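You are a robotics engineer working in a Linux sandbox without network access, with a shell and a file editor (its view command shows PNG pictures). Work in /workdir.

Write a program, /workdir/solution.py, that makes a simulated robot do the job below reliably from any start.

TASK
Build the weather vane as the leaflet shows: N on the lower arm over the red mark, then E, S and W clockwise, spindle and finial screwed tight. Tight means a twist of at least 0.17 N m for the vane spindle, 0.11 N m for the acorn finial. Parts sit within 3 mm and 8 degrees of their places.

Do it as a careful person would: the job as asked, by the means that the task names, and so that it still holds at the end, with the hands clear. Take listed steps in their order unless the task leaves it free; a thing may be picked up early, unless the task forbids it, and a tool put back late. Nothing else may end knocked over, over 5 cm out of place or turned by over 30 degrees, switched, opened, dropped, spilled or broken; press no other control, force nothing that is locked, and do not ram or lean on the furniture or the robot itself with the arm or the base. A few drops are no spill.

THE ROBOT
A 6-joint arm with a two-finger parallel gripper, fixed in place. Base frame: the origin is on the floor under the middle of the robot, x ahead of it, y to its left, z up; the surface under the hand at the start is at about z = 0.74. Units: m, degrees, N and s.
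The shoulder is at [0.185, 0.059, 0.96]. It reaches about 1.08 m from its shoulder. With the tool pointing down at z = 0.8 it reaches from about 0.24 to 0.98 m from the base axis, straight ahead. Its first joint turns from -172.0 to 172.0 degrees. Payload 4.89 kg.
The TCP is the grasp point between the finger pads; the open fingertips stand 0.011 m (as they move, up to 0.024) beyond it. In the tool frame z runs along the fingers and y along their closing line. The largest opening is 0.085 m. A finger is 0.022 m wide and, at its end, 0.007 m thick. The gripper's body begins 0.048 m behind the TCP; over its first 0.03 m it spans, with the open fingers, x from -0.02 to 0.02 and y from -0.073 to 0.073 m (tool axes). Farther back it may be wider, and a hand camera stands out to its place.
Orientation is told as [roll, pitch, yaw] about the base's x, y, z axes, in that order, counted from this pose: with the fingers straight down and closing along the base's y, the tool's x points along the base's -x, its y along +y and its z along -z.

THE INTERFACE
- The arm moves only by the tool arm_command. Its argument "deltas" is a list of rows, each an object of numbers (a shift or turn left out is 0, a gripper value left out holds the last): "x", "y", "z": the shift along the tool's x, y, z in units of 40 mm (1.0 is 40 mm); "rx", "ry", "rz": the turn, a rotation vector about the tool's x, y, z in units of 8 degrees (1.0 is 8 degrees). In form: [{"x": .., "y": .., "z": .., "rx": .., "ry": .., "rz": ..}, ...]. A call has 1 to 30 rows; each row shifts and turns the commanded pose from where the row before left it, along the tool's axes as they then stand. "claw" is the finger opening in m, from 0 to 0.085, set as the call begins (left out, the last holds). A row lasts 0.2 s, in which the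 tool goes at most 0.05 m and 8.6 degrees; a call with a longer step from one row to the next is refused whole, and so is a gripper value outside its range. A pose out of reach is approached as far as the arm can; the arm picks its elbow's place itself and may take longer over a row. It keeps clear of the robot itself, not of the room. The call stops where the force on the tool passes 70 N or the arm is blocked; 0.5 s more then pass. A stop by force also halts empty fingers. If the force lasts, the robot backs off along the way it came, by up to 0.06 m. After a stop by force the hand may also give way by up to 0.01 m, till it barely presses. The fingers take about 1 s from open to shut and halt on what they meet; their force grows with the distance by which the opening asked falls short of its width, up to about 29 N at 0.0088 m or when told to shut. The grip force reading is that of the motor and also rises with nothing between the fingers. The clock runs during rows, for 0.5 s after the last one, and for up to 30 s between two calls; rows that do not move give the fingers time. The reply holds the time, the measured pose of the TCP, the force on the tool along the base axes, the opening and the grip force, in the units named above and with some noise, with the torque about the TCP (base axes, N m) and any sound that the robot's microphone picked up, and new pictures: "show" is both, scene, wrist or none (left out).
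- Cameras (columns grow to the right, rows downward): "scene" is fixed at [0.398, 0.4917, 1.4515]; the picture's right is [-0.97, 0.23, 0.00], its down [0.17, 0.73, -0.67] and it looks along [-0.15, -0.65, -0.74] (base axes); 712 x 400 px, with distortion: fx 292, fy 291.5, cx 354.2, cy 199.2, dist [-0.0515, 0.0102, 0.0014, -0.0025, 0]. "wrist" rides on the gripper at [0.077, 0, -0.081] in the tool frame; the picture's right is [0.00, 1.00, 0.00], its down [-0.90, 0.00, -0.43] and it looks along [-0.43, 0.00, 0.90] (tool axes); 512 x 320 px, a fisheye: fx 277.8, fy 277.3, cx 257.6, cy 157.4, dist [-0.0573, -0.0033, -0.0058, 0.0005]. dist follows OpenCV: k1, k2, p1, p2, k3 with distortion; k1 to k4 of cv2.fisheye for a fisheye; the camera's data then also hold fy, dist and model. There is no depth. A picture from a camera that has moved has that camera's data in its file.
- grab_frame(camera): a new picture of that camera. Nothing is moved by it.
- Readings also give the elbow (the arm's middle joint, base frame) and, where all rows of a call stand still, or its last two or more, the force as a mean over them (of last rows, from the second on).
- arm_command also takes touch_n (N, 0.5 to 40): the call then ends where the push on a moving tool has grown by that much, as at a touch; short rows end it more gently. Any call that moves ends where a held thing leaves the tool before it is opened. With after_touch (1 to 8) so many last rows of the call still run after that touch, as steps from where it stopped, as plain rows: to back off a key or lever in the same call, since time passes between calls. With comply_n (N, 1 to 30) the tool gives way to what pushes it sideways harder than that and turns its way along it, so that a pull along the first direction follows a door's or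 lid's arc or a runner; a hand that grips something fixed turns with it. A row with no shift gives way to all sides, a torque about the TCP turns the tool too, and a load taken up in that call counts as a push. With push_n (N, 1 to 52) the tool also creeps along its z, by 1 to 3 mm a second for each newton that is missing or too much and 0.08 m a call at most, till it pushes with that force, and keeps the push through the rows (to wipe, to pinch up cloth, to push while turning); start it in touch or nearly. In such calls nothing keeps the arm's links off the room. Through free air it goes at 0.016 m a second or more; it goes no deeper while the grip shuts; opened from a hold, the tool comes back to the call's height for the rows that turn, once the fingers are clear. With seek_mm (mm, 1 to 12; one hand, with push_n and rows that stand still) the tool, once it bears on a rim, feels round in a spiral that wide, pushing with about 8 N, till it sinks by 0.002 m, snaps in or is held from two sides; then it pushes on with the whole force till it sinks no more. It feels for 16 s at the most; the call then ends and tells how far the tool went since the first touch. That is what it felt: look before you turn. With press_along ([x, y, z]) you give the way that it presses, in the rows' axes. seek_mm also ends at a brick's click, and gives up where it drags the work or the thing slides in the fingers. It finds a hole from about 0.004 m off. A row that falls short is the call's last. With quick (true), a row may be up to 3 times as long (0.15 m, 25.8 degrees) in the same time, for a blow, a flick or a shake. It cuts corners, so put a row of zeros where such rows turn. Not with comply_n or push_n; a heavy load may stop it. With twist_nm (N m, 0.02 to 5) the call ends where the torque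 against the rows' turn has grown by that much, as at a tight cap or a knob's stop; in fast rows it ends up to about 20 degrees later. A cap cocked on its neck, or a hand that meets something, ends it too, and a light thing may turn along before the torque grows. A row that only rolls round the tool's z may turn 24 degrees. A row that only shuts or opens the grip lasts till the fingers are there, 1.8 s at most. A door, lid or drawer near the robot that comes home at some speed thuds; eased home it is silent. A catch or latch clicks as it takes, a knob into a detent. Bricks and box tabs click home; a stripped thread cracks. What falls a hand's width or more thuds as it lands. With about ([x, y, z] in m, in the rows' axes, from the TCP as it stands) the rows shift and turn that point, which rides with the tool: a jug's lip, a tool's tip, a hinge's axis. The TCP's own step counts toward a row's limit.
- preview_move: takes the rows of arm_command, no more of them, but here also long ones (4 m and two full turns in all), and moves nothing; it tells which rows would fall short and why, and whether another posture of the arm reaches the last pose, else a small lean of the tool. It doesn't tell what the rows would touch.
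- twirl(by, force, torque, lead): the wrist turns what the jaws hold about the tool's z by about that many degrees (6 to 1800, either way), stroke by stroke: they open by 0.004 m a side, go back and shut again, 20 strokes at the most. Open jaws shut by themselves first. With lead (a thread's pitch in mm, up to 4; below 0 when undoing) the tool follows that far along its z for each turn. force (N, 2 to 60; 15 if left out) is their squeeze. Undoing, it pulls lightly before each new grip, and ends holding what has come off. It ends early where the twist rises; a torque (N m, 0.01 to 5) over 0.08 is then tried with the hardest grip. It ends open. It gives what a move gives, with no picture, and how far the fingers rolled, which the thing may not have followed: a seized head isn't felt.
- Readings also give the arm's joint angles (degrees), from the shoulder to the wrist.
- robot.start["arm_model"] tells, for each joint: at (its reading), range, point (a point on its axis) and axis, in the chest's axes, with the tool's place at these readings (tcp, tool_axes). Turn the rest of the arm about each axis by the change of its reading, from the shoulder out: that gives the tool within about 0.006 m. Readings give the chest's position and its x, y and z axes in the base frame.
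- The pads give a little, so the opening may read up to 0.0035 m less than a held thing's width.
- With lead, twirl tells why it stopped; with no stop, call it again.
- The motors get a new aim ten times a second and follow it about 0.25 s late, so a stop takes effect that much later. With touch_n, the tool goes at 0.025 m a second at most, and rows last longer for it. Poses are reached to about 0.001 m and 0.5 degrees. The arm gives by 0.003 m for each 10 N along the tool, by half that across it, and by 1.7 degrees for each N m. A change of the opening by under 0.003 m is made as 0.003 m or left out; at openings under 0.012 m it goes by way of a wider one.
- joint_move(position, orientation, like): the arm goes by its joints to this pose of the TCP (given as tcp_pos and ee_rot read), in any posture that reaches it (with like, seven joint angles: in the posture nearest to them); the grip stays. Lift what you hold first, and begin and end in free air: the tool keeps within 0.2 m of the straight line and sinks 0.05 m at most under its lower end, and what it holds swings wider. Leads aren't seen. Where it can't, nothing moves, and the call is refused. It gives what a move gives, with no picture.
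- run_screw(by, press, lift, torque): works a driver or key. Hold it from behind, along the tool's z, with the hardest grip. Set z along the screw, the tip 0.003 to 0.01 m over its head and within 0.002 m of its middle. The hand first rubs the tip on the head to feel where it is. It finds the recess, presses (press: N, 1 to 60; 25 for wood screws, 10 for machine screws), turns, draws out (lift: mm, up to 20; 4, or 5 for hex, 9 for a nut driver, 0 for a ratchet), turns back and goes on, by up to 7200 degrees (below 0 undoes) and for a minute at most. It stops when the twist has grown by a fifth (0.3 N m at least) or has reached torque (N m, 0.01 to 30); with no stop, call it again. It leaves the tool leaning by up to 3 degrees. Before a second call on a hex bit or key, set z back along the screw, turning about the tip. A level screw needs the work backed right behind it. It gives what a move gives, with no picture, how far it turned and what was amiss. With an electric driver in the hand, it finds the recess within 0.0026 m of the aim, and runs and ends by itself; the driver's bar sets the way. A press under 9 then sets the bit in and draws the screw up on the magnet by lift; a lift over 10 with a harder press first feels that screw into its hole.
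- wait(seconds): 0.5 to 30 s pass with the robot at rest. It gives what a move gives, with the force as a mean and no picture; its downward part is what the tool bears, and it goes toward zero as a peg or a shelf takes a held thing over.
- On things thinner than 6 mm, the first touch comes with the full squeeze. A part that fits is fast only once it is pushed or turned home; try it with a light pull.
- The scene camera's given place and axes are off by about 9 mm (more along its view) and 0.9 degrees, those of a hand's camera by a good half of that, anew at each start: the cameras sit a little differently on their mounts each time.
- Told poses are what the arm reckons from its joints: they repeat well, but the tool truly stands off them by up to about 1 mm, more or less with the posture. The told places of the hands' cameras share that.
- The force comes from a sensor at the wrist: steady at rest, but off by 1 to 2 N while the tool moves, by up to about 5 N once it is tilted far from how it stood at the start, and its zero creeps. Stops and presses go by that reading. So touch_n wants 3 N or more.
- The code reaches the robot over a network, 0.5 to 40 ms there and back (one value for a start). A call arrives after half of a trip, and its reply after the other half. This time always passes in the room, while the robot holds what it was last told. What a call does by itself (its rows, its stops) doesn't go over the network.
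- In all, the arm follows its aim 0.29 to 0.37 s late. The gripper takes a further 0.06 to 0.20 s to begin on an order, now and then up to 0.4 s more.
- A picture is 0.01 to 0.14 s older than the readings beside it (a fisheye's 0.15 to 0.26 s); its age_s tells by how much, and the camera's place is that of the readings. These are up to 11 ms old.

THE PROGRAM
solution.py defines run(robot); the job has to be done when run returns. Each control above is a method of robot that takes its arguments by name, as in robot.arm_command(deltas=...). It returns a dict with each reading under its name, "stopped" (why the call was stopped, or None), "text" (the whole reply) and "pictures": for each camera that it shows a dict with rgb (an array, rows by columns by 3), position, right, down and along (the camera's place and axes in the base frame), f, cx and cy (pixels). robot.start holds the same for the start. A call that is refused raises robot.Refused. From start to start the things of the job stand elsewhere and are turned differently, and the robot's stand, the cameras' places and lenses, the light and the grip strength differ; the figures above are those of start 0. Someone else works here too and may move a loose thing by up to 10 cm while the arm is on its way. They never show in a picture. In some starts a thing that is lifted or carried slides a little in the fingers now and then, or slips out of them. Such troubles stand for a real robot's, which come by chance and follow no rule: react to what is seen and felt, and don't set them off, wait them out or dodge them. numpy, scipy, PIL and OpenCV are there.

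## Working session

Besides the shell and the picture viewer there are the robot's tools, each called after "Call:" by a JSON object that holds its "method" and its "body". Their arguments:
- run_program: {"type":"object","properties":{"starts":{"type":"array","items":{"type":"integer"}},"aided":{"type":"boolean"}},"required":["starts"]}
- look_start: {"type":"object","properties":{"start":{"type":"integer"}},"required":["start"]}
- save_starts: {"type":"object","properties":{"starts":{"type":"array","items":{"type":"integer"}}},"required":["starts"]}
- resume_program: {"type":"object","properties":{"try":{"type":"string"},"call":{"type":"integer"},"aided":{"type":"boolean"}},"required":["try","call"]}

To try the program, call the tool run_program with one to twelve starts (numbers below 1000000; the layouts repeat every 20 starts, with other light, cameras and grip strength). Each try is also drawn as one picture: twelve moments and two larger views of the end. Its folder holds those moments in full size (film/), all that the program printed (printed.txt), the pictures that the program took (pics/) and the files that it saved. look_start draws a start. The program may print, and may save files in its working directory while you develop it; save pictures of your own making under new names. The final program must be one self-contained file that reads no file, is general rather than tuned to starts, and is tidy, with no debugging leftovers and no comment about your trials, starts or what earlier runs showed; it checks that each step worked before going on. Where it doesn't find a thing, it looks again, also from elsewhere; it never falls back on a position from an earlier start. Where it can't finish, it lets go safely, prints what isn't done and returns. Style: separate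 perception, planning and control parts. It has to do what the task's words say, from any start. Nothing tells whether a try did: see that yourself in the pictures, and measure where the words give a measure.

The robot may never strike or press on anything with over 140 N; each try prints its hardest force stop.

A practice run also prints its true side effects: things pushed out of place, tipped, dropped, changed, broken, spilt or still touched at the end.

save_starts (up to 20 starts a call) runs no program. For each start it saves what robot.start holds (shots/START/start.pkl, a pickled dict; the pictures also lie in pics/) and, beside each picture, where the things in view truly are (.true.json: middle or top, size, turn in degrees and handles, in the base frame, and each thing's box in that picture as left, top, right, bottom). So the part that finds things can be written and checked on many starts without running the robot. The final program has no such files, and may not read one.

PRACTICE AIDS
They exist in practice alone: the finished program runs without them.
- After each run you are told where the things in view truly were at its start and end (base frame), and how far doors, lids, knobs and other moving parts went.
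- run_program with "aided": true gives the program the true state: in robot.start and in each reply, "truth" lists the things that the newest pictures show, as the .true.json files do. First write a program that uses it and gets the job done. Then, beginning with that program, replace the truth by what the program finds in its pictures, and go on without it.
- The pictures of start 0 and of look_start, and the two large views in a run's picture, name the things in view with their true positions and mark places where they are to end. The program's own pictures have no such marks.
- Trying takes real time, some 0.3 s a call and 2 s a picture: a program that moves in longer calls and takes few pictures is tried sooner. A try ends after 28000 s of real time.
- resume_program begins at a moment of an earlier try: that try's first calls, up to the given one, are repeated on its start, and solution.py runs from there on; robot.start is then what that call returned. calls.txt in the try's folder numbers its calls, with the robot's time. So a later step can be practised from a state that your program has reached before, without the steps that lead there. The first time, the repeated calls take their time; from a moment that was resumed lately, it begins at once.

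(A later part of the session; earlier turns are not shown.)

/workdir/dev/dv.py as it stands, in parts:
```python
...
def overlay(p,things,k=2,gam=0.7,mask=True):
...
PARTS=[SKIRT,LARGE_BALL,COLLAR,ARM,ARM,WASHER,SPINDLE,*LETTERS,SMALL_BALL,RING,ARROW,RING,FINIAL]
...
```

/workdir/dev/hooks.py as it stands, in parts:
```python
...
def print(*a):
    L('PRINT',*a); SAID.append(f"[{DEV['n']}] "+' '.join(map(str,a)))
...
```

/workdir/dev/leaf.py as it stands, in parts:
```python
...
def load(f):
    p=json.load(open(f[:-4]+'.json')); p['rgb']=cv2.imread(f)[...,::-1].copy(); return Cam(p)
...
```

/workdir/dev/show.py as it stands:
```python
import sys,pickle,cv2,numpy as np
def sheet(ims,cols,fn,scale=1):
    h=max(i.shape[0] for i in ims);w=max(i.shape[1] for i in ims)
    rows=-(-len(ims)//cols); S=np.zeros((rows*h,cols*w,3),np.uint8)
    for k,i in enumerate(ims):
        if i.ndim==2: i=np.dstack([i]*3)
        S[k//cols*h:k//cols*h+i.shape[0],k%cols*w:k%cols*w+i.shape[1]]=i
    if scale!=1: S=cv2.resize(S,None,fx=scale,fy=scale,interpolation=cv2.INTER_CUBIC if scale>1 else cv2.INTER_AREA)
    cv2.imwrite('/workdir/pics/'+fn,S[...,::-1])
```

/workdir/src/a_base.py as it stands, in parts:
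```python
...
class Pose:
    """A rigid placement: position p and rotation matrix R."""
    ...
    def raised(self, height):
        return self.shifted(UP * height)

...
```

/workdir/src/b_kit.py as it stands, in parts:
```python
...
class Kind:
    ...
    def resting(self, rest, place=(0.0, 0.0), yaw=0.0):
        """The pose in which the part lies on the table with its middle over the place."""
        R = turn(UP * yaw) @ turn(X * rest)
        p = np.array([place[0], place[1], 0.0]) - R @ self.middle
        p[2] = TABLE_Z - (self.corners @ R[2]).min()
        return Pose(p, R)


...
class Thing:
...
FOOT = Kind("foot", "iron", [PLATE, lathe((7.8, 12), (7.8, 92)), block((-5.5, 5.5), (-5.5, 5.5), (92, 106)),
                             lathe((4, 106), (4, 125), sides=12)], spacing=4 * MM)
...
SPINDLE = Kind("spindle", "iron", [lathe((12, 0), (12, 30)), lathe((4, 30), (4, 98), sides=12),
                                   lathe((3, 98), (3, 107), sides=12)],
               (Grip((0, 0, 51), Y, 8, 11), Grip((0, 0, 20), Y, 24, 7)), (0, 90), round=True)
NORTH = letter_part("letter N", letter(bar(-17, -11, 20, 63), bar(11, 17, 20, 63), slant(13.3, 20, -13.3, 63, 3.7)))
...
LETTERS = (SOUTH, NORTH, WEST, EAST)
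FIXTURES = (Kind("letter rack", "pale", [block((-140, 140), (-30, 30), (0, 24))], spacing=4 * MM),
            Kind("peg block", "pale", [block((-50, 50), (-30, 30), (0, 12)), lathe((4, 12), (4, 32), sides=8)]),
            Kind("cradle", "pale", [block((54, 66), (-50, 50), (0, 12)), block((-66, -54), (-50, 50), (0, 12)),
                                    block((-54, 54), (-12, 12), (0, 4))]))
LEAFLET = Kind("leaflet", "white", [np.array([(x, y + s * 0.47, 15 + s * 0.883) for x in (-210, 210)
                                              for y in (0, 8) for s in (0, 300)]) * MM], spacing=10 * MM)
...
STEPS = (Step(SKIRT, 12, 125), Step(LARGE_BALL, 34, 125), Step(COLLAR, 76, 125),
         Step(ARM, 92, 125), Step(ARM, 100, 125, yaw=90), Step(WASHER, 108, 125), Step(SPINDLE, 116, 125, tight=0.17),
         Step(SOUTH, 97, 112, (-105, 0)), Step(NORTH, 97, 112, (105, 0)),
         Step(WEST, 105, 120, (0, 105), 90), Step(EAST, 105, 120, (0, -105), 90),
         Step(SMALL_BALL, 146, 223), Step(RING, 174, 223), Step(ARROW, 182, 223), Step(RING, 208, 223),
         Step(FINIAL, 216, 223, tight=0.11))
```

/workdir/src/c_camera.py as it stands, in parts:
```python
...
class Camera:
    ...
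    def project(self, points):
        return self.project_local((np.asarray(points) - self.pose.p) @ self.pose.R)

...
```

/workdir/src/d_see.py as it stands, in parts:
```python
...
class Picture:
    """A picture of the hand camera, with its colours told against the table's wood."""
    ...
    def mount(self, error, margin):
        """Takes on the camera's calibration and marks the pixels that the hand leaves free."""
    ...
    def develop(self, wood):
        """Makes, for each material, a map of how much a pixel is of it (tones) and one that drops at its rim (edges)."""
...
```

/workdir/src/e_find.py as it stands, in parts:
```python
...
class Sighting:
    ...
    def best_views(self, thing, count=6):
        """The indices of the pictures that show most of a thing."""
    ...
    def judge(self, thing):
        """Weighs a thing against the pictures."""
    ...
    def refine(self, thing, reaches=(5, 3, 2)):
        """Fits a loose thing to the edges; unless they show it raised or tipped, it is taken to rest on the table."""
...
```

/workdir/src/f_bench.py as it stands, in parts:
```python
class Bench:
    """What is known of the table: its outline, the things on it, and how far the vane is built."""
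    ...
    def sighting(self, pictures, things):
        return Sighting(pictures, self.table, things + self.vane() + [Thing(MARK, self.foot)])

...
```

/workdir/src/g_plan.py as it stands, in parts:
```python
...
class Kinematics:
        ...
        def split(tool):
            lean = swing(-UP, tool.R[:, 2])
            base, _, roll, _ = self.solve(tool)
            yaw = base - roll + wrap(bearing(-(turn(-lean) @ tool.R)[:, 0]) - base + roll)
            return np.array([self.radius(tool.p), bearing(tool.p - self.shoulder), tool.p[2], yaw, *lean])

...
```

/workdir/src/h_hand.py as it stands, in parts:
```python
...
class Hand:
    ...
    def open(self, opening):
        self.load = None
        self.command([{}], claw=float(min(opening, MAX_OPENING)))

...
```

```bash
s=s.replace("from dataclasses import dataclass\n","from collections import Counter\nfrom dataclasses import dataclass\n")
open('/workdir/src/a_base.py','w').write(s)
E
cat > src/i_scout.py <<'E'


class Scout:
    """Takes the hand about the table and keeps the knowledge of the bench up to date."""
    SWEEP_Z = 1.11
    FOOT_VIEWS = ((0.33, 0, -25, (0, 8)), (0.3, 80, -10, (15, 10)), (0.3, 140, -25, (-25, 8)), (0.3, -70, -15, (-20, 10)),
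                  (0.3, -150, -25, (25, 8)), (0.29, -100, 10, (0, 12)), (0.3, 0, 10, (10, 10)))

    def __init__(self, hand, planner, bench):
        self.hand, self.planner, self.bench, self.arm = hand, planner, bench, planner.arm
        self.mount_error, self.wood = np.zeros(6), None

    def space(self):
        return Space(self.arm, self.bench.things())

    def azimuth(self, point):
        return bearing(point - self.arm.shoulder)

    def go(self, tool, opening=None):
        """Travels to a pose, clear of all that is known; empty fingers go to the opening on the way."""
        hand, options = self.hand, {} if opening is None else {"claw": float(opening)}
        way = self.planner.way(hand.pose, tool, self.space(), max(hand.opening, opening or 0.0), hand.load)
        try:
            hand.follow(way, **options)
        except OutOfReach:
            self.planner.failed.append(tool)
            raise

    def snap(self):
        picture = self.hand.picture()
        picture.mount(self.mount_error, 10)
        picture.develop(self.wood)
        return picture

    def look(self, target, views):
        """Pictures of a point, from views given as distance, yaw against the way out from the robot, and tilt."""
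        pictures = []
        for distance, yaw, tilt, *aim in views:
            opening = self.hand.opening if self.hand.load else MAX_OPENING
            tool = self.planner.view(target, distance, self.azimuth(target) + yaw, tilt, self.space(), opening, *aim)
            if tool:
                self.go(tool, None if self.hand.load else opening)
                pictures.append(self.snap())
        return pictures

    def sweep(self, radius):
        """Pictures from high up, all round the arm's reach."""
        hand, pictures = self.hand, []
        hand.follow([self.arm.drawn_in(hand.pose.raised(max(0.0, self.SWEEP_Z - hand.pose.p[2])))])
        for azimuth in sorted((-85, -62, -39, -16, 7), reverse=self.azimuth(hand.pose.p) > -39):
            place = self.arm.shoulder * (1, 1, 0) + heading(azimuth) * radius + UP * self.SWEEP_Z
            hand.follow(self.arm.glide(hand.pose, Pose(place, hand_rotation(azimuth, -12))))
            pictures.append(hand.picture())
            pictures[-1].mount(self.mount_error, 18)
        return pictures

    def get_bearings(self):
        """Finds the table, the leaflet and the foot, and calibrates the camera on the foot."""
        bench, start, pictures = self.bench, self.hand.pose.p, []
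        for radius in (0.68, 0.5, 0.78):
            pictures += self.sweep(radius)
            self.wood = wood_colour(pictures)
            if self.read_table(pictures, start) and bench.find_foot(pictures):
                break
        else:
            raise Trouble("the foot was not found")
        close = []
        for _ in range(3):
            close += self.look(bench.foot.p + UP * 0.012, self.FOOT_VIEWS)
            self.mount_error, foot, misfit = calibrate(bench.foot, close)
            if misfit < 0.5:
                bench.foot = foot
                break
            close, self.mount_error = [], np.zeros(6)
            self.relocate_foot()
        else:
            raise Trouble("the camera could not be calibrated")
        for picture in pictures:
            picture.mount(self.mount_error, 10)
        self.read_table(pictures + close, start)
        self.survey(pictures + close)

    def read_table(self, pictures, start):
        for picture in pictures:
            picture.develop(self.wood)
        self.bench.table = find_table(pictures, start)
        if self.bench.table is not None:
            self.bench.fixed = Sighting(pictures, self.bench.table, []).search([LEAFLET], self.bench.table)
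        return self.bench.table is not None

    def relocate_foot(self):
        """Looks for the foot after it has gone from its place."""
        pictures = self.look(self.bench.foot.p, ((0.42, 0, -15), (0.42, 70, -5), (0.42, -70, -5)))
        if not (self.bench.find_foot(pictures) and self.bench.track_foot(pictures)):
            raise Trouble("the foot was lost from sight")

    def survey(self, pictures=(), distance=0.35, yaw=0.0):
        """Looks over all of the table that is in reach, and finds every loose thing anew."""
        bench, pictures = self.bench, list(pictures)
        boards = [thing.cloud[:, :2] for thing in bench.fixed if thing.kind is LEAFLET]
        for row, radius in enumerate(np.arange(0.4, 1.0, distance / 2)):
            for azimuth in np.arange(-105, 40, np.degrees(0.62 * distance / radius))[::1 if row % 2 else -1]:
                target = np.append((self.arm.shoulder + heading(azimuth) * radius)[:2], TABLE_Z)
                if inside(bench.table, target, -0.01) and not any(inside(board, target, 0.0) for board in boards):
                    pictures += self.look(target, [(distance, yaw, -15, (0, 5))])
        if not bench.track_foot(pictures[-16:]):
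            self.relocate_foot()
        bench.update(pictures, bench.table, bench.loose + [t for t in bench.fixed if t.kind in FIXTURES])
        self.read_letters()

    def read_letters(self):
        """Tells the letters apart by looking along the rack at their faces."""
        bench = self.bench
        racks = [thing for thing in bench.fixed if thing.kind is FIXTURES[0]]
        if racks and any(step.kind in LETTERS and step not in bench.built for step in STEPS):
            rack = racks[0]
            pictures = [picture for x in (-0.09, 0.0, 0.09)
                        for picture in self.look(rack.pose((x, 0, 0.045)), [self.face_on(rack)])]
            near = [t for t in bench.loose if t.kind in LETTERS and np.linalg.norm(t.middle - rack.middle) < 0.15]
            bench.update(pictures, patch(rack.middle, 0.15), near)

    def face_on(self, thing):
        across = wrap(2 * (thing.pose.yaw + 90 - self.azimuth(thing.middle))) / 2
        return 0.23, across, 25

    def examine(self, thing):
        """Looks closely at a loose part; gives it as it is found there, or None."""
        distance = max(0.22, 1.9 * thing.kind.radius)
        views = [(distance, -50, 5), (distance, 50, 5)]
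        if thing.kind in LETTERS and thing.pose.lean < 20:
            views = [(0.22, self.face_on(thing)[1] + side, 22) for side in (-25, 25)]
        self.bench.update(self.look(thing.middle, views), patch(thing.middle, 0.12 + thing.kind.radius), [thing])
        return min((t for t in self.bench.loose if t.kind is thing.kind and np.linalg.norm(t.middle - thing.middle) < 0.03),
                   key=lambda t: np.linalg.norm(t.middle - thing.middle), default=None)

    def look_around(self, point):
        """Searches the neighbourhood of a point for whatever is missing."""
        target = np.append(point[:2], TABLE_Z)
        self.bench.update(self.look(target, ((0.36, -60, -5), (0.36, 0, -15), (0.36, 60, -5))), patch(target, 0.3))

    def inspect(self, step):
        """Looks at a part on the vane from two sides."""
        target = step.thing(self.bench.foot).middle
        distance = max(0.24, 2.2 * step.kind.radius)
        side = wrap(2 * (self.bench.foot.yaw + step.yaw + 90 - self.azimuth(target))) / 2
        yaws = (-75, 75) if step.kind.round else (side - 25, side + 25)
        pictures = self.look(target, [(distance, yaw, 20) for yaw in yaws])
        if not self.bench.track_foot(pictures):
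            self.relocate_foot()
        return self.bench.seen_on_vane(step, pictures)


def patch(point, half):
    return [point[:2] - half, point[:2] + half]
E
cat > src/j_job.py <<'E'


# ======================================================================================================================
# The job
# ======================================================================================================================

class Builder:
    """Builds the vane step by step, checks each step and tries again where one went wrong."""
    ATTEMPTS = 9

    def __init__(self, robot):
        self.hand, self.bench = Hand(robot), Bench()
        self.planner = Planner(Kinematics(robot.start))
        self.scout = Scout(self.hand, self.planner, self.bench)

    def build(self):
        self.scout.get_bearings()
        for step in STEPS:
            for attempt in range(self.ATTEMPTS):
                try:
                    self.complete(step, attempt)
                    break
                except Trouble as trouble:
                    print(f"{step.kind.name}: {trouble}")
                    self.recover()
            else:
                raise Trouble(f"the {step.kind.name} could not be fitted")

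    def complete(self, step, attempt):
        if step.kind is ARM:
            self.clear_the_way(step)
        thing, move = self.prepare(step)
        self.pick(thing, move.grasp)
        self.insert(step, move)
        if step.tight:
            self.screw(step)
        self.let_go(move.grasp.opening)
        self.bench.built.append(step)
        self.verify(step)

    # Finding a part and making it ready.

    def find(self, kind):
        """The part of a kind that lies nearest to the foot, freshly examined."""
        bench, scout = self.bench, self.scout
        surveys = iter(((0.35, 0), (0.26, 50), (0.26, -50)))
        for _ in range(10):
            candidates = [thing for thing in bench.loose if thing.kind is kind]
            if candidates:
                guess = min(candidates, key=lambda thing: np.linalg.norm(thing.middle - bench.foot.p))
                thing = scout.examine(guess)
                if thing:
                    return thing
                if kind in bench.missing():
                    scout.look_around(guess.middle)
            else:
                survey = next(surveys, None)
                if survey is None:
                    break
                scout.survey((), *survey)
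        raise Trouble("it was not found")

    def move_to_vane(self, thing, step, space):
        slide = 0.0 if step.tight or step.kind in LETTERS else max(0.0, (step.entry - step.seat - 20) * MM)
        return self.planner.move(thing, step.goals(self.bench.foot), space, slide, 1.0 if step.tight else 35.0)

    def prepare(self, step):
        """Finds the part and a move that takes it to the vane; stands it up or frees it first if need be."""
        for _ in range(5):
            thing = self.find(step.kind)
            move = self.move_to_vane(thing, step, self.scout.space()) if thing.pose.lean < 35 else None
            if move:
                return thing, move
            self.set_aside(thing)
        raise Trouble("no way to take it was found")

    def set_aside(self, thing, depth=0):
        """Puts a part on open table, upright if it can stand; what is in the way of that is set aside instead."""
        bench, planner, space = self.bench, self.planner, self.scout.space()
        for rest in dict.fromkeys((0, thing.rest)):
            move = planner.move(thing, planner.free_spots(thing, rest, space, bench.table, bench.foot), space)
            if move:
                self.pick(thing, move.grasp)
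                self.put_down(move)
                return
        for blocker in planner.blockers(thing, space, bench.loose)[:1] * (depth < 2):
            blocker = self.scout.examine(blocker)
            if blocker:
                self.set_aside(blocker, depth + 1)
            return
        raise Trouble(f"the {thing.kind.name} cannot be reached")

    def clear_the_way(self, step):
        """Sets aside the later parts that the vane's arms would keep the hand from."""
        bench = self.bench
        for later in STEPS[STEPS.index(step) + 1:]:
            space = Space(self.planner.arm, bench.vane(STEPS[:STEPS.index(later)]))
            for thing in [t for t in bench.loose if t.kind is later.kind and t.kind is not ARM]:
                if np.linalg.norm(thing.middle - bench.foot.p) < 0.2 + thing.kind.radius \
                        and not self.planner.easy_to_take(thing, space):
                    thing = self.scout.examine(thing)
                    if thing:
                        self.set_aside(thing)

    # Handling.

    def pick(self, thing, grasp):
        """Takes a part after a last look from just above it, and lifts it clear."""
        hand, bench = self.hand, self.bench
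        self.scout.go(self.planner.arm.drawn_in(grasp.hover), grasp.opening)
        shift = bench.last_look(thing, self.scout.snap())
        if shift is None:
            raise Trouble(f"the {thing.kind.name} is no longer where it was")
        tool = shift * grasp.tool
        hand.follow([tool.shifted(0.4 * (grasp.hover.p - grasp.tool.p))], 0.015, touch_n=6)
        if not hand.feel(tool, 5) and hand.pose.gap(tool)[0] > 2 * MM:
            self.planner.failed.append(grasp.tool)
            raise Trouble("the fingers met something on their way down")
        hand.settle(tool)
        try:
            hand.shut(grasp.width, grasp.load)
        except Trouble:
            self.planner.failed.append(grasp.tool)
            raise
        bench.loose.remove(thing)
        space = self.scout.space()
        lift = next((h for h in np.arange(0.02, 0.14, 0.01) if space.distance(hand.carried.cloud + UP * h) > 0.01), 0.03)
        hand.follow([self.planner.arm.drawn_in(hand.pose.raised(lift))], 6 * MM)

    def put_down(self, move):
        hand, tool = self.hand, move.grasp.tool_for(move.goal)
        self.scout.go(tool.raised(0.03))
        hand.feel(tool.raised(-4 * MM), 3.5)
        self.bench.loose.append(Thing(move.grasp.load.kind, move.goal))
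        self.let_go(move.grasp.opening)

    def let_go(self, opening):
        hand = self.hand
        hand.open(opening)
        away = hand.pose.shifted(-0.02 * hand.pose.R[:, 2])
        hand.follow([away, self.planner.arm.drawn_in(away.raised(0.03))], 0.012)
        space = self.scout.space()
        rise = next((h for h in np.arange(0, 0.12, 0.02) if space.room(hand.pose.raised(h), MAX_OPENING) > 0.02), 0.0)
        if rise:
            hand.follow([self.planner.arm.drawn_in(hand.pose.raised(rise))], 0.02)

    def insert(self, step, move):
        """Brings the held part over its post or socket and lowers it, feeling for the hole where it does not drop in."""
        hand, bench = self.hand, self.bench
        on_foot = bench.foot.inverse() * move.grasp.tool_for(move.goal)
        depth = (step.entry - step.seat) * MM
        for _ in range(3):
            seated = self.line_up(on_foot, depth + 0.025)
            hand.follow([seated.raised(depth + 5 * MM)], 0.01, touch_n=4)
            hand.settle(seated.raised(depth + 5 * MM))
            end = depth - 4 * MM if step.tight else move.short - 1.5 * MM
            for seeks_left in (2, 1, 0):
                hand.feel(hand.pose.raised(seated.p[2] + end - hand.pose.p[2]), 4)
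                height = hand.pose.p[2] - seated.p[2]
                if height < (depth if step.tight else move.short + 3.5 * MM):
                    return
                if seeks_left:
                    hand.seek(6, 4)
            hand.follow([hand.pose.raised(depth + 0.02 - height)], 0.01)
        raise Trouble("it would not go home")

    def line_up(self, on_foot, height):
        """Hovers over the seat until a picture shows the foot where it is reckoned; gives the hand's seated pose."""
        for _ in range(4):
            foot = self.bench.foot
            self.scout.go((foot * on_foot).raised(height))
            if not self.bench.track_foot([self.scout.snap()]):
                self.scout.relocate_foot()
            elif self.bench.foot.gap(foot)[0] < 3 * MM:
                return self.bench.foot * on_foot
        raise Trouble("the foot could not be made out")

    def screw(self, step):
        """Runs a screw part down until the twist rises, and then tightens it."""
        hand = self.hand
        for _ in range(6):
            if hand.twirl(900, step.tight * 1.4, 1.25) < 880:
                break
        else:
            raise Trouble("its thread did not take")
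        if step.kind is SPINDLE:
            self.let_go(0.02)
            self.tighten(step)

    def tighten(self, step):
        """Turns a screw part by its thickest girth until the twist is well above what is asked."""
        hand, bench = self.hand, self.bench
        thing, axis = step.thing(bench.foot), bench.foot.p
        space = Space(self.planner.arm, bench.things())
        grasp = self.planner.wrench(thing, space)
        self.scout.go(grasp.tool.shifted(-0.07 * grasp.tool.R[:, 2]), grasp.opening)
        hand.feel(grasp.tool, 5)
        hand.settle(grasp.tool)
        zero = hand.twist(axis)
        hand.shut(grasp.width)
        for _ in range(15):
            hand.follow([hand.pose.turned(UP * -4, axis)])
            if hand.twist(axis) - zero > 1.7 * step.tight:
                break
        hand.open(grasp.opening)
        hand.follow([hand.pose.shifted(-0.07 * hand.pose.R[:, 2])], 0.012)

    def verify(self, step):
        self.scout.inspect(step)

    def recover(self):
        """Gets the hand empty and clear, and looks at what lies around it."""
        hand = self.hand
        point = hand.pose.p
        if hand.load:
            thing, space = hand.carried, self.scout.space()
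            grasp = Grasp(hand.pose, hand.load, hand.opening, hand.opening + 0.018, 0.0)
            for goal in self.planner.free_spots(thing, thing.rest, space, self.bench.table, self.bench.foot):
                if list(self.planner.release(grasp, goal, space, 0.0, 60.0)):
                    return self.put_down(Move(grasp, goal))
        self.let_go(min(hand.opening + 0.01, MAX_OPENING))
        self.scout.look_around(point)

    def park(self):
        hand = self.hand
        hand.follow([self.planner.arm.drawn_in(hand.pose.raised(max(0.0, Scout.SWEEP_Z - hand.pose.p[2])))])


def run(robot):
    builder = Builder(robot)
    try:
        builder.build()
        print("The weather vane is built.")
    except Trouble as trouble:
        left = [step.kind.name for step in STEPS if step not in builder.bench.built]
        print(f"Not finished: {trouble}. Still to fit: {', '.join(left) or 'nothing'}.")
    builder.park()
E
python - <<'E'
s=open('/workdir/src/h_hand.py').read()
s=s.replace('''class Hand:''','''class OutOfReach(Trouble):
    """The arm could not get to a pose."""


class Hand:''').replace('raise Trouble("a pose was out of reach")','raise OutOfReach("a pose was out of reach")').replace("        return self.reply\n",'        return abs(self.reply["fingers rolled"])\n')
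open('/workdir/src/h_hand.py','w').write(s)
s=open('/workdir/src/b_kit.py').read()
s=s.replace('''        return self.pose(self.kind.cloud)
''','''        return self.pose(self.kind.cloud)

    @property
    def rest(self):
        """The rest of its kind that is nearest to how it lies."""
        return min(self.kind.rests, key=lambda rest: angle_between(turn(X * rest)[2], self.pose.R[2]))
''')
open('/workdir/src/b_kit.py','w').write(s)
s=open('/workdir/src/e_find.py').read()
s=s.replace('''        rest = min(kind.rests, key=lambda r: angle_between(turn(X * r)[2], thing.pose.R[2]))
        level = Thing(kind, kind.resting(rest, thing.middle, thing.pose.yaw))''','''        level = Thing(kind, kind.resting(thing.rest, thing.middle, thing.pose.yaw))''')
open('/workdir/src/e_find.py','w').write(s)
s=open('/workdir/src/f_bench.py').read()
s=s.replace('''    def faced(self''','''    def last_look(self, thing, picture):
        """The small shift that a picture shows a part to have against its known pose, or None if it has moved."""
        sighting = self.sighting([picture], [other for other in self.fixed + self.loose if other is not thing])
        seen, _ = fit(thing, [picture], (0.003, 0.003, 0, 0, 0, 0.0 if thing.kind.round and not thing.rest else 2.0),
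                      (7, 4, 2), [sighting.mask(0, thing.kind.tone, thing.middle[2])])
        verdict = sighting.judge(seen)
        if verdict.in_view < 0.25:
            return Pose()
        if np.linalg.norm(seen.middle - thing.middle) < 4 * MM and verdict.contrast > 0.2 and verdict.support > 0.3:
            return seen.pose * thing.pose.inverse()
        return None

    def faced(self''')
open('/workdir/src/f_bench.py','w').write(s)
s=open('/workdir/src/g_plan.py').read()
s=s.replace('''    def move(self, thing, goals''','''    def easy_to_take(self, thing, space):
        """Whether the hand has ample room for a part: from straight above, and leaning if it has to be stood up."""
        return not space.lying_on(thing) and any(
            min(space.room(grasp.tool.raised(h), grasp.width + 0.02) for h in (0.0, 0.04, 0.08, 0.12)) > 0.008
            for grasp in grasps(thing, (0,)) if grasp.cost < 3 and self.arm.allows(grasp.tool))

    def wrench(self, thing, space):
        """A leaning grasp on a screw part's thickest girth, with room to turn it clockwise."""
        own, options = Space(self.arm, [thing]), []
        for grasp in grasps(thing, (35,)):
            grasp.opening = grasp.width + 0.02
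            turned = [grasp.tool.turned(UP * angle, thing.pose.p) for angle in (0, -20, -40, -60)]
            poses = turned + [tool.shifted(-0.07 * tool.R[:, 2]) for tool in turned]
            if grasp.width > 0.02 and all(map(self.arm.allows, poses)) and own.room(grasp.tool, grasp.opening) > 2 * MM:
                room = min(space.room(tool, grasp.opening) for tool in poses)
                if room > 2 * MM:
                    lean = abs(wrap(bearing(turned[1].R[:, 2]) - bearing(thing.pose.p - self.arm.shoulder)))
                    options.append((lean / 90 + self.strain(grasp.tool) - room / 0.01, grasp))
        return min(options, key=lambda option: option[0], default=(0, None))[1]

    def move(self, thing, goals''')
open('/workdir/src/g_plan.py','w').write(s)
E
cat > dev/hooks.py <<'E'


# ---- development only ----
import pickle, time, sys, traceback, builtins
NAMES={'vane foot':FOOT,'iron skirt':SKIRT,'large copper ball':LARGE_BALL,'wide brass collar':COLLAR,'compass arm':ARM,'iron washer':WASHER,'small copper ball':SMALL_BALL,'small brass ring':RING,'vane arrow':ARROW,'east letter':EAST,'north letter':NORTH,'west letter':WEST,'south letter':SOUTH,'vane spindle':SPINDLE,'acorn finial':FINIAL}
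DEV=dict(calls=[],events=[],n=0,truth=[],depth=0,t0=time.time())
LOGF=open('log.txt','w')
def L(*a):
    c=DEV['calls'][-1]['r']['clock'] if DEV['calls'] else 0
    LOGF.write(f"{DEV['n']:4d} {c:6.0f} "+'  '*DEV['depth']+' '.join(map(str,a))+'\n'); LOGF.flush()
SAID=[]
def print(*a):
    L('PRINT',*a); SAID.append(f"[{DEV['n']}] "+' '.join(map(str,a)))
class Rec:
    def __init__(s,r): s.r=r; s.start=r.start; s.Refused=r.Refused
    def __getattr__(s,name):
        def f(**k):
            o=getattr(s.r,name)(**k); DEV['n']+=1
            r={a:b for a,b in o.items() if a not in('pictures','text','chest axes','chest position')}
            r['pictures']={c:{a:b for a,b in p.items() if a!='rgb'} for c,p in o.get('pictures',{}).items()}
            DEV['calls'].append(dict(name=name,k={a:(b if a!='deltas' else len(b)) for a,b in k.items()},r=r))
            if o.get('truth'): DEV['truth']=o['truth']
            ex=[l for l in o['text'].split('\n') if not l.startswith(('clock','tcp_pos','ee_rot','contact_force','mean force','ft_torque','width','grasp_force','joint','elbow','chest'))and l.strip()]
            if (ex and 'show' not in k) or 'push_n' in k or k.get('claw')==0: L('.',name,{a:b for a,b in k.items() if a not in('deltas','press_along')},o['tcp_pos'],'w',o['width'],'F',o['contact_force'],' | '.join(ex)[:200])
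            return o
        return f
def short(x):
    if isinstance(x,Thing):
        s=f"{x.kind.name}@{np.round((x.middle-(0,0,TABLE_Z))*1000).astype(int).tolist()}y{x.pose.yaw:.0f}l{x.pose.lean:.0f}"
        c=[u for u in DEV['truth'] if NAMES.get(u['name']) is x.kind]
        if c:
            u=min(c,key=lambda u:np.linalg.norm(u['centre']-x.middle)); s+=f"<err{np.round((x.middle-u['centre'])*1000,1).tolist()} y{u['yaw']:.0f} l{u['tilt']}>"
        return s
    if isinstance(x,Pose): return f"P{np.round(x.p*1000,1).tolist()}y{x.yaw:.1f}l{x.lean:.0f}"
    if isinstance(x,Step): return x.kind.name
    if isinstance(x,Kind): return x.name
    if isinstance(x,Grasp): return f"G({short(x.tool)} w{x.width*1000:.0f}/{x.opening*1000:.0f} c{x.cost:.1f})"
    if isinstance(x,Move): return f"M({short(x.grasp)} -> {short(x.goal)} s{x.short*1000:.0f})"
    if isinstance(x,Picture): return f"pic{x.n}"
    if isinstance(x,Verdict): return f"V(v{x.in_view:.2f} c{x.contrast:.2f} s{x.support:.2f})"
    if isinstance(x,(list,tuple)): return '['+' '.join(map(short,x))+']'
    if isinstance(x,np.ndarray): return str(np.round(x,3).tolist()) if x.size<8 else '..'
    if isinstance(x,float): return f'{x:.4g}'
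    if isinstance(x,(Space,Bench)): return ''
    return str(x)
def plain(t): return None if t is None else (t.kind.name,t.pose.p,t.pose.R)
def state(b): return dict(table=b.table,foot=None if b.foot is None else (b.foot.p,b.foot.R),fixed=[plain(t) for t in b.fixed],loose=[plain(t) for t in b.loose],built=[STEPS.index(s) for s in b.built],facing=b.facing)
def trace(cls,name,enter=False,keep=False,after=None):
    f=getattr(cls,name)
    def g(self,*a,**k):
        t=time.time()
        if keep:
            DEV['events'].append(dict(name=name,n=DEV['n'],state=state(DEV['b'].bench),args=[[p.n for p in x] if isinstance(x,list) and x and isinstance(x[0],Picture) else x.n if isinstance(x,Picture) else plain(x) if isinstance(x,Thing) else STEPS.index(x) if isinstance(x,Step) else [plain(y) if isinstance(y,Thing) else y for y in x] if isinstance(x,list) else None if isinstance(x,(Space,Grasp,Move,Kind,Pose)) else x for x in a]))
        if enter: L(name,*map(short,a)); DEV['depth']+=1
        try: r=f(self,*a,**k)
        finally:
            if enter: DEV['depth']-=1
        if not enter: L(name,*[short(x)[:150] for x in a],'=>',short(r),after(self) if after else '',f'({time.time()-t:.1f}s)')
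        return r
    setattr(cls,name,g)
_pic=Hand.picture
PICS={}
def _picture(self):
    p=_pic(self); p.n=DEV['n']; PICS[p.n]=dict(tool=(p.tool.p,p.tool.R),opening=p.opening,load=plain(p.load)); return p
Hand.picture=_picture
for n in ('complete','set_aside','pick','insert','put_down','screw','tighten','recover','clear_the_way','verify'): trace(Builder,n,True,n in('complete','set_aside'))
for n in ('survey','look_around','relocate_foot','read_letters'): trace(Scout,n,True)
for n in ('examine',): trace(Scout,n)
for n in ('move_to_vane',): trace(Builder,n)
for n in ('feel','twirl','twist'): trace(Hand,n,after=lambda h:short(h.pose)+str(h.reply['contact_force']))
for n in ('track_foot','find_foot'): trace(Bench,n,keep=True,after=lambda b:short(b.vane()[:1]))
for n in ('last_look','seen_on_vane'): trace(Bench,n,keep=True)
trace(Bench,'update',keep=True,after=lambda b:'missing '+short(b.missing()))
_search=Sighting.search
def _s(self,kinds,*a):
    r=_search(self,kinds,*a)
    for t in r: L('  found',short(t))
    return r
Sighting.search=_s
_cal=calibrate
def calibrate(*a):
    r=_cal(*a); L('calibrate',short(r)); return r
_init=Builder.__init__
def _i(self,r): _init(self,r); DEV['b']=self
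Builder.__init__=_i
_run=run
def run(robot):
    try: _run(Rec(robot))
    except Exception: L(traceback.format_exc()); builtins.print(traceback.format_exc()[-600:])
    b=DEV['b']
    pickle.dump(dict(calls=DEV['calls'],events=DEV['events'],pics=PICS,mount=b.scout.mount_error,wood=b.scout.wood,end=state(b.bench),start={k:v for k,v in robot.start.items() if k!='pictures'}),open('log.pkl','wb'))
    builtins.print(f"built {len(b.bench.built)} calls {DEV['n']} pics {len(PICS)} {time.time()-DEV['t0']:.0f}s; "+' / '.join(SAID)[:500])
E
cat > build.sh <<'E'
#!/bin/bash
cd /workdir; cat src/[a-z]_*.py > solution.py; for f in "$@"; do cat dev/$f.py >> solution.py; done; python -c "import ast;ast.parse(open('solution.py').read())"; wc -l solution.py
E
chmod +x build.sh; cat > dev/only_survey.py <<'E'
Builder.build=lambda s: s.scout.get_bearings()
E
./build.sh hooks only_survey; python -m pyflakes solution.py 2>/dev/null | head
```

```text
1775 solution.py
```

```bash
cd /workdir; wc -l src/* dev/hooks.py
```

```text
  106 src/a_base.py
  228 src/b_kit.py
   29 src/c_camera.py
  199 src/d_see.py
  223 src/e_find.py
   89 src/f_bench.py
  304 src/g_plan.py
  113 src/h_hand.py
  154 src/i_scout.py
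  237 src/j_job.py
   92 dev/hooks.py
 1774 total
```

Call:
{"method": "run_program", "body": {"starts": [2,9], "aided": true}}

```text
start 2: the program ran to its end; ended at 160 s after 71 calls; force stops 0; side effects: none; picture: runs/016_start2/film.png
truly, at the start (base frame, m): vane foot middle [0.614, -0.424, 0.803], turned 56.0 degrees; iron skirt middle [0.501, -0.356, 0.751], turned 155.0 degrees; large copper ball middle [0.425, -0.437, 0.761], turned 104.0 degrees; wide brass collar middle [0.305, -0.401, 0.748], turned 39.0 degrees; compass arm middle [0.55, -0.13, 0.755], turned 41.0 degrees; compass arm middle [0.818, -0.249, 0.762], turned -162.0 degrees; iron washer middle [0.226, -0.582, 0.744], turned 107.0 degrees; small copper ball middle [0.41, -0.319, 0.754], turned -148.0 degrees; small brass ring middle [0.514, -0.743, 0.744], turned -22.0 degrees; vane arrow middle [0.596, -0.741, 0.768], turned -38.0 degrees; small brass ring middle [0.504, -0.185, 0.744], turned -35.0 degrees; east letter middle [0.686, -0.099, 0.78], turned -137.0 degrees; north letter middle [0.634, -0.147, 0.78], turned -137.0 degrees; west letter middle [0.583, -0.195, 0.78], turned -137.0 degrees; south letter middle [0.532, -0.243, 0.78], turned -137.0 degrees; vane spindle middle [0.334, -0.695, 0.794], turned -158.0 degrees
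truly, at the end (base frame, m): vane foot middle [0.614, -0.424, 0.803], turned 56.0 degrees; iron skirt middle [0.501, -0.356, 0.751], turned 155.0 degrees; large copper ball middle [0.425, -0.437, 0.761], turned 104.0 degrees; wide brass collar middle [0.305, -0.401, 0.748], turned 39.0 degrees; compass arm middle [0.55, -0.13, 0.755], turned 41.0 degrees; compass arm middle [0.818, -0.249, 0.762], turned -162.0 degrees; iron washer middle [0.226, -0.582, 0.744], turned 107.0 degrees; small copper ball middle [0.41, -0.319, 0.754], turned -148.0 degrees; small brass ring middle [0.514, -0.743, 0.744], turned -22.0 degrees; vane arrow middle [0.596, -0.741, 0.768], turned -38.0 degrees; small brass ring middle [0.504, -0.185, 0.744], turned -35.0 degrees; east letter middle [0.686, -0.099, 0.78], turned -137.0 degrees; north letter middle [0.634, -0.147, 0.78], turned -137.0 degrees; west letter middle [0.583, -0.195, 0.78], turned -137.0 degrees; south letter middle [0.532, -0.243, 0.78], turned -137.0 degrees; vane spindle middle [0.334, -0.695, 0.794], turned -158.0 degrees
built 0 calls 71 pics 34 148s; [70] The weather vane is built.

start 9: the program ran to its end; ended at 135 s after 64 calls; force stops 0; side effects: none; picture: runs/016_start9/film.png
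truly, at the start (base frame, m): vane foot middle [0.537, -0.492, 0.803], turned 136.0 degrees; iron skirt middle [0.603, -0.307, 0.751], turned 152.0 degrees; large copper ball middle [0.439, -0.381, 0.761], turned 118.0 degrees; wide brass collar middle [0.262, -0.799, 0.748], turned -52.0 degrees; compass arm middle [0.822, -0.229, 0.75], turned -127.0 degrees; compass arm middle [0.951, -0.388, 0.752], turned 167.0 degrees; iron washer middle [0.37, -0.557, 0.744], turned 175.0 degrees; small copper ball middle [0.581, -0.613, 0.754], turned 73.0 degrees; small brass ring middle [0.405, -0.759, 0.744], turned 152.0 degrees; vane arrow middle [0.424, -0.757, 0.768], turned 134.0 degrees; small brass ring middle [0.699, -0.407, 0.744], turned 141.0 degrees; east letter middle [0.804, -0.089, 0.78], turned -136.0 degrees; north letter middle [0.754, -0.138, 0.78], turned -136.0 degrees; west letter middle [0.704, -0.187, 0.78], turned -136.0 degrees; south letter middle [0.654, -0.236, 0.78], turned -136.0 degrees; vane spindle middle [0.369, -0.828, 0.794], turned -128.0 degrees
truly, at the end (base frame, m): vane foot middle [0.537, -0.492, 0.803], turned 136.0 degrees; iron skirt middle [0.603, -0.307, 0.751], turned 152.0 degrees; large copper ball middle [0.439, -0.381, 0.761], turned 118.0 degrees; wide brass collar middle [0.262, -0.799, 0.748], turned -52.0 degrees; compass arm middle [0.822, -0.229, 0.75], turned -127.0 degrees; compass arm middle [0.951, -0.388, 0.752], turned 167.0 degrees; iron washer middle [0.37, -0.557, 0.744], turned 175.0 degrees; small copper ball middle [0.581, -0.613, 0.754], turned 73.0 degrees; vane arrow middle [0.424, -0.757, 0.768], turned 134.0 degrees; small brass ring middle [0.699, -0.407, 0.744], turned 141.0 degrees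; east letter middle [0.804, -0.089, 0.78], turned -136.0 degrees; north letter middle [0.754, -0.138, 0.78], turned -136.0 degrees; west letter middle [0.704, -0.187, 0.78], turned -136.0 degrees; south letter middle [0.654, -0.236, 0.78], turned -136.0 degrees; vane spindle middle [0.369, -0.828, 0.794], turned -128.0 degrees; acorn finial middle [0.378, -0.634, 0.752], turned 69.0 degrees
built 0 calls 64 pics 31 133s; [63] The weather vane is built.
```

```bash
cd /workdir; cut -c1-200 runs/016_start2/log.txt; cut -c1-200 runs/016_start9/log.txt
```

```text
  11     20   found leaflet@[763, -381, 132]y46l0
  11     20   found foot@[615, -421, 62]y-124l0<err[1.2, 2.8, -0.5] y56 l0>
  11     20 find_foot [pic3 pic5 pic7 pic9 pic11] => True [foot@[615, -421, 62]y56l0<err[1.2, 2.8, -0.5] y56 l0>] (1.4s)
  26     61 calibrate [[-0.001, -0.001, -0.004, -0.387, -0.142, -0.05] P[614.9, -424.2, 739.9]y56.0l0 0.2083]
  26     61   found leaflet@[840, -500, 132]y-136l0
  26     61 survey [pic3 pic5 pic7 pic9 pic11 pic13 pic15 pic17 pic20 pic22 pic24 pic26]
  64    126   track_foot [pic34 pic36 pic38 pic40 pic42 pic44 pic46 pic48 pic50 pic52 pic54 pic56 pic58 pic60 pic62 pic64] => True [foot@[615, -424, 62]y56l0<err[1.0, -0.2, -0.6] y56 l0>] (0.0s)
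  64    126     found letter rack@[610, -171, 12]y-137l0
  64    126     found peg block@[572, -645, 16]y-134l0
  64    126     found compass arm@[551, -131, 16]y-139l4<err[1.1, -0.8, 0.6] y41 l3>
  64    126     found compass arm@[819, -250, 23]y-162l1<err[1.0, -0.5, 0.9] y-162 l0>
  64    126     found iron skirt@[502, -356, 11]y-1l0<err[0.9, -0.0, 0.0] y155 l0>
  64    126     found vane arrow@[597, -742, 28]y-38l0<err[1.2, -0.6, -0.0] y-38 l0>
  64    126     found large copper ball@[426, -437, 21]y0l0<err[0.6, -0.2, 0.0] y104 l0>
  64    126     found iron washer@[226, -582, 4]y2l0<err[0.4, 0.0, 0.0] y107 l0>
  64    126     found small copper ball@[411, -319, 14]y1l0<err[1.0, 0.1, 0.0] y-148 l0>
  64    126     found acorn finial@[387, -512, 12]y36l83
  64    126     found wide brass collar@[305, -402, 8]y-2l0<err[0.1, -0.8, -0.5] y39 l0>
  64    126     found small brass ring@[515, -743, 4]y-1l0<err[1.4, -0.1, 0.0] y-22 l0>
  64    126     found letter E@[686, -99, 40]y-137l0<err[0.2, -0.5, 0.4] y-137 l0>
  64    126     found spindle@[335, -696, 53]y2l0<err[1.4, -0.8, -0.5] y-158 l0>
  64    126     found letter N@[635, -147, 40]y-137l0<err[1.2, -0.3, 0.3] y-137 l0>
  64    126     found letter S@[533, -243, 40]y-137l0<err[1.1, -0.2, 0.3] y-137 l0>
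  64    126     found letter W@[584, -195, 40]y44l0<err[1.1, -0.3, 0.4] y-137 l0>
  64    126   update [pic3 pic5 pic7 pic9 pic11 pic13 pic15 pic17 pic20 pic22 pic24 pic26 pic28 pic30 pic32 pic34 pic36 pic38 pic40 pic42 pic44 pic46 pic48 pic50 pic52 pic .. [] => None missing [small
  64    126   read_letters
  70    154       found letter W@[584, -195, 40]y43l0<err[1.2, -0.3, -0.2] y-137 l0>
  70    154       found letter N@[635, -147, 41]y-137l0<err[1.0, 0.0, 0.5] y-137 l0>
  70    154       found letter E@[686, -99, 41]y-137l0<err[-0.2, 0.2, 1.0] y-137 l0>
  70    154       found letter S@[533, -243, 40]y-136l0<err[1.2, -0.5, -0.2] y-137 l0>
  70    154     update [pic66 pic68 pic70] [[0.46, -0.321] [0.76, -0.021]] [letter E@[686, -99, 40]y-137l0<err[0.2, -0.5, 0.4] y-137 l0> letter N@[635, -147, 40]y-137l0<err[1.2, -0.3, 0.3] y-137 l0> l
  70    154 PRINT The weather vane is built.
  11     17   found leaflet@[683, -606, 132]y42l0
  11     17   found foot@[524, -505, 62]y46l0<err[-13.4, -13.0, -0.5] y136 l0>
  11     17 find_foot [pic3 pic5 pic7 pic9 pic11] => True [foot@[524, -505, 62]y136l0<err[-13.4, -13.0, -0.5] y136 l0>] (1.7s)
  25     53 calibrate [[0.006, -0.001, -0.017, -0.254, 0.195, 0.015] P[537.2, -492.7, 739.7]y135.8l0 0.2101]
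  25     53   found leaflet@[803, -697, 132]y-138l0
  25     53 survey [pic3 pic5 pic7 pic9 pic11 pic13 pic15 pic17 pic19 pic21 pic23 pic25]
  57    101   track_foot [pic27 pic29 pic31 pic33 pic35 pic37 pic39 pic41 pic43 pic45 pic47 pic49 pic51 pic53 pic55 pic57] => True [foot@[537, -493, 62]y136l0<err[0.4, -0.8, -0.8] y136 l0>] (0.1s)
  57    101     found letter rack@[729, -163, 12]y-135l0
  57    101     found cradle@[860, -365, 6]y-143l0
  57    101     found peg block@[503, -717, 16]y45l0
  57    101     found compass arm@[822, -229, 10]y53l0<err[0.2, -0.4, 0.0] y-127 l0>
  57    101     found compass arm@[954, -389, 10]y167l0<err[2.7, -1.3, -2.0] y167 l1>
  57    101     found iron skirt@[603, -307, 11]y0l0<err[-0.2, -0.5, 0.0] y152 l0>
  57    101     found vane arrow@[424, -758, 28]y134l0<err[-0.2, -1.2, -0.0] y134 l0>
  57    101     found large copper ball@[439, -381, 21]y3l0<err[0.2, -0.5, -0.0] y118 l0>
  57    101     found iron washer@[370, -559, 4]y-2l0<err[0.2, -1.6, -0.0] y175 l0>
  57    101     found small copper ball@[581, -614, 14]y2l0
  57    101     found wide brass collar@[262, -800, 8]y-0l0<err[0.2, -1.4, -0.5] y-52 l0>
  57    101     found acorn finial@[378, -636, 12]y69l83<err[0.4, -1.8, 0.0] y69 l83>
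  57    101     found letter S@[806, -88, 44]y-135l0<err[151.6, 148.1, 3.9] y-136 l0>
  57    101     found small brass ring@[405, -761, 4]y-1l0
  57    101     found small brass ring@[700, -408, 4]y-0l0
  57    101   update [pic3 pic5 pic7 pic9 pic11 pic13 pic15 pic17 pic19 pic21 pic23 pic25 pic27 pic29 pic31 pic33 pic35 pic37 pic39 pic41 pic43 pic45 pic47 pic49 pic51 pic .. [] => None missing [spind
  57    101   read_letters
  63    129       found letter W@[705, -187, 40]y-135l0<err[0.5, -0.2, 0.4] y-136 l0>
  63    129       found letter E@[804, -89, 41]y-136l0<err[0.5, 0.3, 0.6] y-136 l0>
  63    129       found letter S@[655, -236, 40]y-134l0<err[0.7, -0.4, 0.4] y-136 l0>
  63    129     update [pic59 pic61 pic63] [[0.579, -0.313] [0.879, -0.013]] [letter S@[806, -88, 44]y-135l0<err[151.6, 148.1, 3.9] y-136 l0>] => None missing [spindle letter N] (3.9s)
  63    129 PRINT The weather vane is built.
```

```bash
cd /workdir/dev; cat >> dv.py <<'E'
KINDS={k.name:k for k in PARTS+[FOOT,LEAFLET,*FIXTURES]}
def unplain(t): return None if t is None else Thing(KINDS[t[0]],Pose(t[1],t[2]))
class Run:
    def __init__(s,name):
        s.dir=glob.glob(f'/workdir/runs/{name}*')[0] if not os.path.isdir(f'/workdir/runs/{name}') else f'/workdir/runs/{name}'
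        s.d=pickle.load(open(s.dir+'/log.pkl','rb')); s.cache={}
        s.files=dict(zip(sorted(s.d['pics']),sorted(glob.glob(s.dir+'/pics/*_wrist.png'),key=lambda f:int(os.path.basename(f).split('_')[0]))[-len(s.d['pics']):]))
    def pic(s,n):
        if n not in s.cache:
            m=s.d['pics'][n]; data=dict(s.d['calls'][n-1]['r']['pictures']['wrist']); data['rgb']=cv2.imread(s.files[n])[...,::-1]
            p=Picture(data,Pose(*m['tool']),m['opening'],unplain(m['load'])); p.mount(s.d['mount'],10); p.develop(s.d['wood']); p.n=n; s.cache[n]=p
        return s.cache[n]
    def bench(s,st):
        b=Bench(); b.table=st['table']; b.foot=None if st['foot'] is None else Pose(*st['foot']); b.fixed=[unplain(t) for t in st['fixed']]; b.loose=[unplain(t) for t in st['loose']]; b.built=[STEPS[i] for i in st['built']]; b.facing=st['facing']; return b
    def events(s,name): return [e for e in s.d['events'] if e['name']==name]
    def truth(s,n=None):
        T={}
        for c in s.d['calls'][:n]:
            for t in c['r'].get('truth') or []: T[(t['name'],tuple(np.round(t['centre'],2)))]=t
        return list(T.values())
    def update(s,e):
        b=s.bench(e['state']); P=[s.pic(n) for n in e['args'][0]]
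        D=[t for t in b.loose+b.fixed if len(e['args'])>2 and any(t.kind.name==u[0] and np.allclose(t.pose.p,u[1]) for u in e['args'][2])]
        b.update(P,e['args'][1],D); return b,P
def crop(a,uv,r=40,k=3):
    a=np.pad(a,((r,r),(r,r))+((0,0),)*(a.ndim-2)); u,v=np.int32(np.clip(uv,0,(511,319))); return np.uint8(np.clip(cv2.resize(a[v:v+2*r,u:u+2*r],None,fx=k,fy=k,interpolation=cv2.INTER_CUBIC),0,255))
def zoom(p,c,things=(),r=40,k=4,tones=True):
    uv=p.camera.project(np.array(c)); im=overlay(p,things,k=k); u,v=np.int32(np.clip(uv,0,(511,319)))
    im=np.pad(im,((r*k,r*k),(r*k,r*k),(0,0)))[v*k:(v+2*r)*k,u*k:(u+2*r)*k]
    return [im]+[crop(np.dstack([p.tones['brass']+p.tones['copper']*.5,p.tones['pale'],p.tones['iron']])*255,uv,r,k)]*tones
E
cat > t.py <<'E'
from dv import *
R=Run('016_start9'); ims=[]
e=R.events('update'); b,P=R.update(e[1])
T={t['name']:t for t in R.truth()}
N=Thing(NORTH,NORTH.resting(0,T['north letter']['centre'],-136).raised(0.009))
S=b.sighting(P,b.fixed)
for t in b.loose+[N]:
    if t.kind in LETTERS: print(t.kind.name,S.judge(t),S.judge(S.refine(t)))
for p in P: ims+=zoom(p,N.middle,[],r=50,k=4)
b,P=R.update(e[0]); sp=Thing(SPINDLE,SPINDLE.resting(0,T['vane spindle']['centre'])); S=b.sighting(P,b.fixed); print(S.judge(sp),S.judge(S.refine(sp)))
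for i in S.best_views(sp)[:3]: ims+=zoom(P[i],sp.middle,[],r=50)
sheet(ims,4,'a.png')
E
python t.py
```

```text
letter W Verdict(in_view=np.float64(1.0), contrast=np.float64(0.7086998841309711), support=np.float64(0.8169372529788888), merit=np.float64(0.0013243457452592187)) Verdict(in_view=np.float64(1.0), contrast=np.float64(0.7067590850175434), support=np.float64(0.8155527469317462), merit=np.float64(0.001313860951011237))
letter E Verdict(in_view=np.float64(1.0), contrast=np.float64(0.6809341144242977), support=np.float64(0.7121411247848758), merit=np.float64(0.001001491432448398)) Verdict(in_view=np.float64(1.0), contrast=np.float64(0.6809341144242977), support=np.float64(0.7105474645263002), merit=np.float64(0.0009992291538294268))
letter S Verdict(in_view=np.float64(1.0), contrast=np.float64(0.6705993459499654), support=np.float64(0.8339981449632227), merit=np.float64(0.0008820867312078211)) Verdict(in_view=np.float64(1.0), contrast=np.float64(0.6703875042258074), support=np.float64(0.8289154539756328), merit=np.float64(0.0008753446780453392))
letter N Verdict(in_view=np.float64(1.0), contrast=np.float64(0.6850494598381306), support=np.float64(0.7543139179129122), merit=np.float64(0.0010213761929076944)) Verdict(in_view=np.float64(1.0), contrast=np.float64(0.6772220579745233), support=np.float64(0.7974206244377445), merit=np.float64(0.0010559084964422592))
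Verdict(in_view=np.float64(0.9992445227902291), contrast=np.float64(0.4448824575059931), support=np.float64(0.5276676128204377), merit=np.float64(-6.967654719281747e-05)) Verdict(in_view=np.float64(0.9982389937106918), contrast=np.float64(0.4541439169000138), support=np.float64(0.6452327125378243), merit=np.float64(-2.4240985118438204e-05))
```

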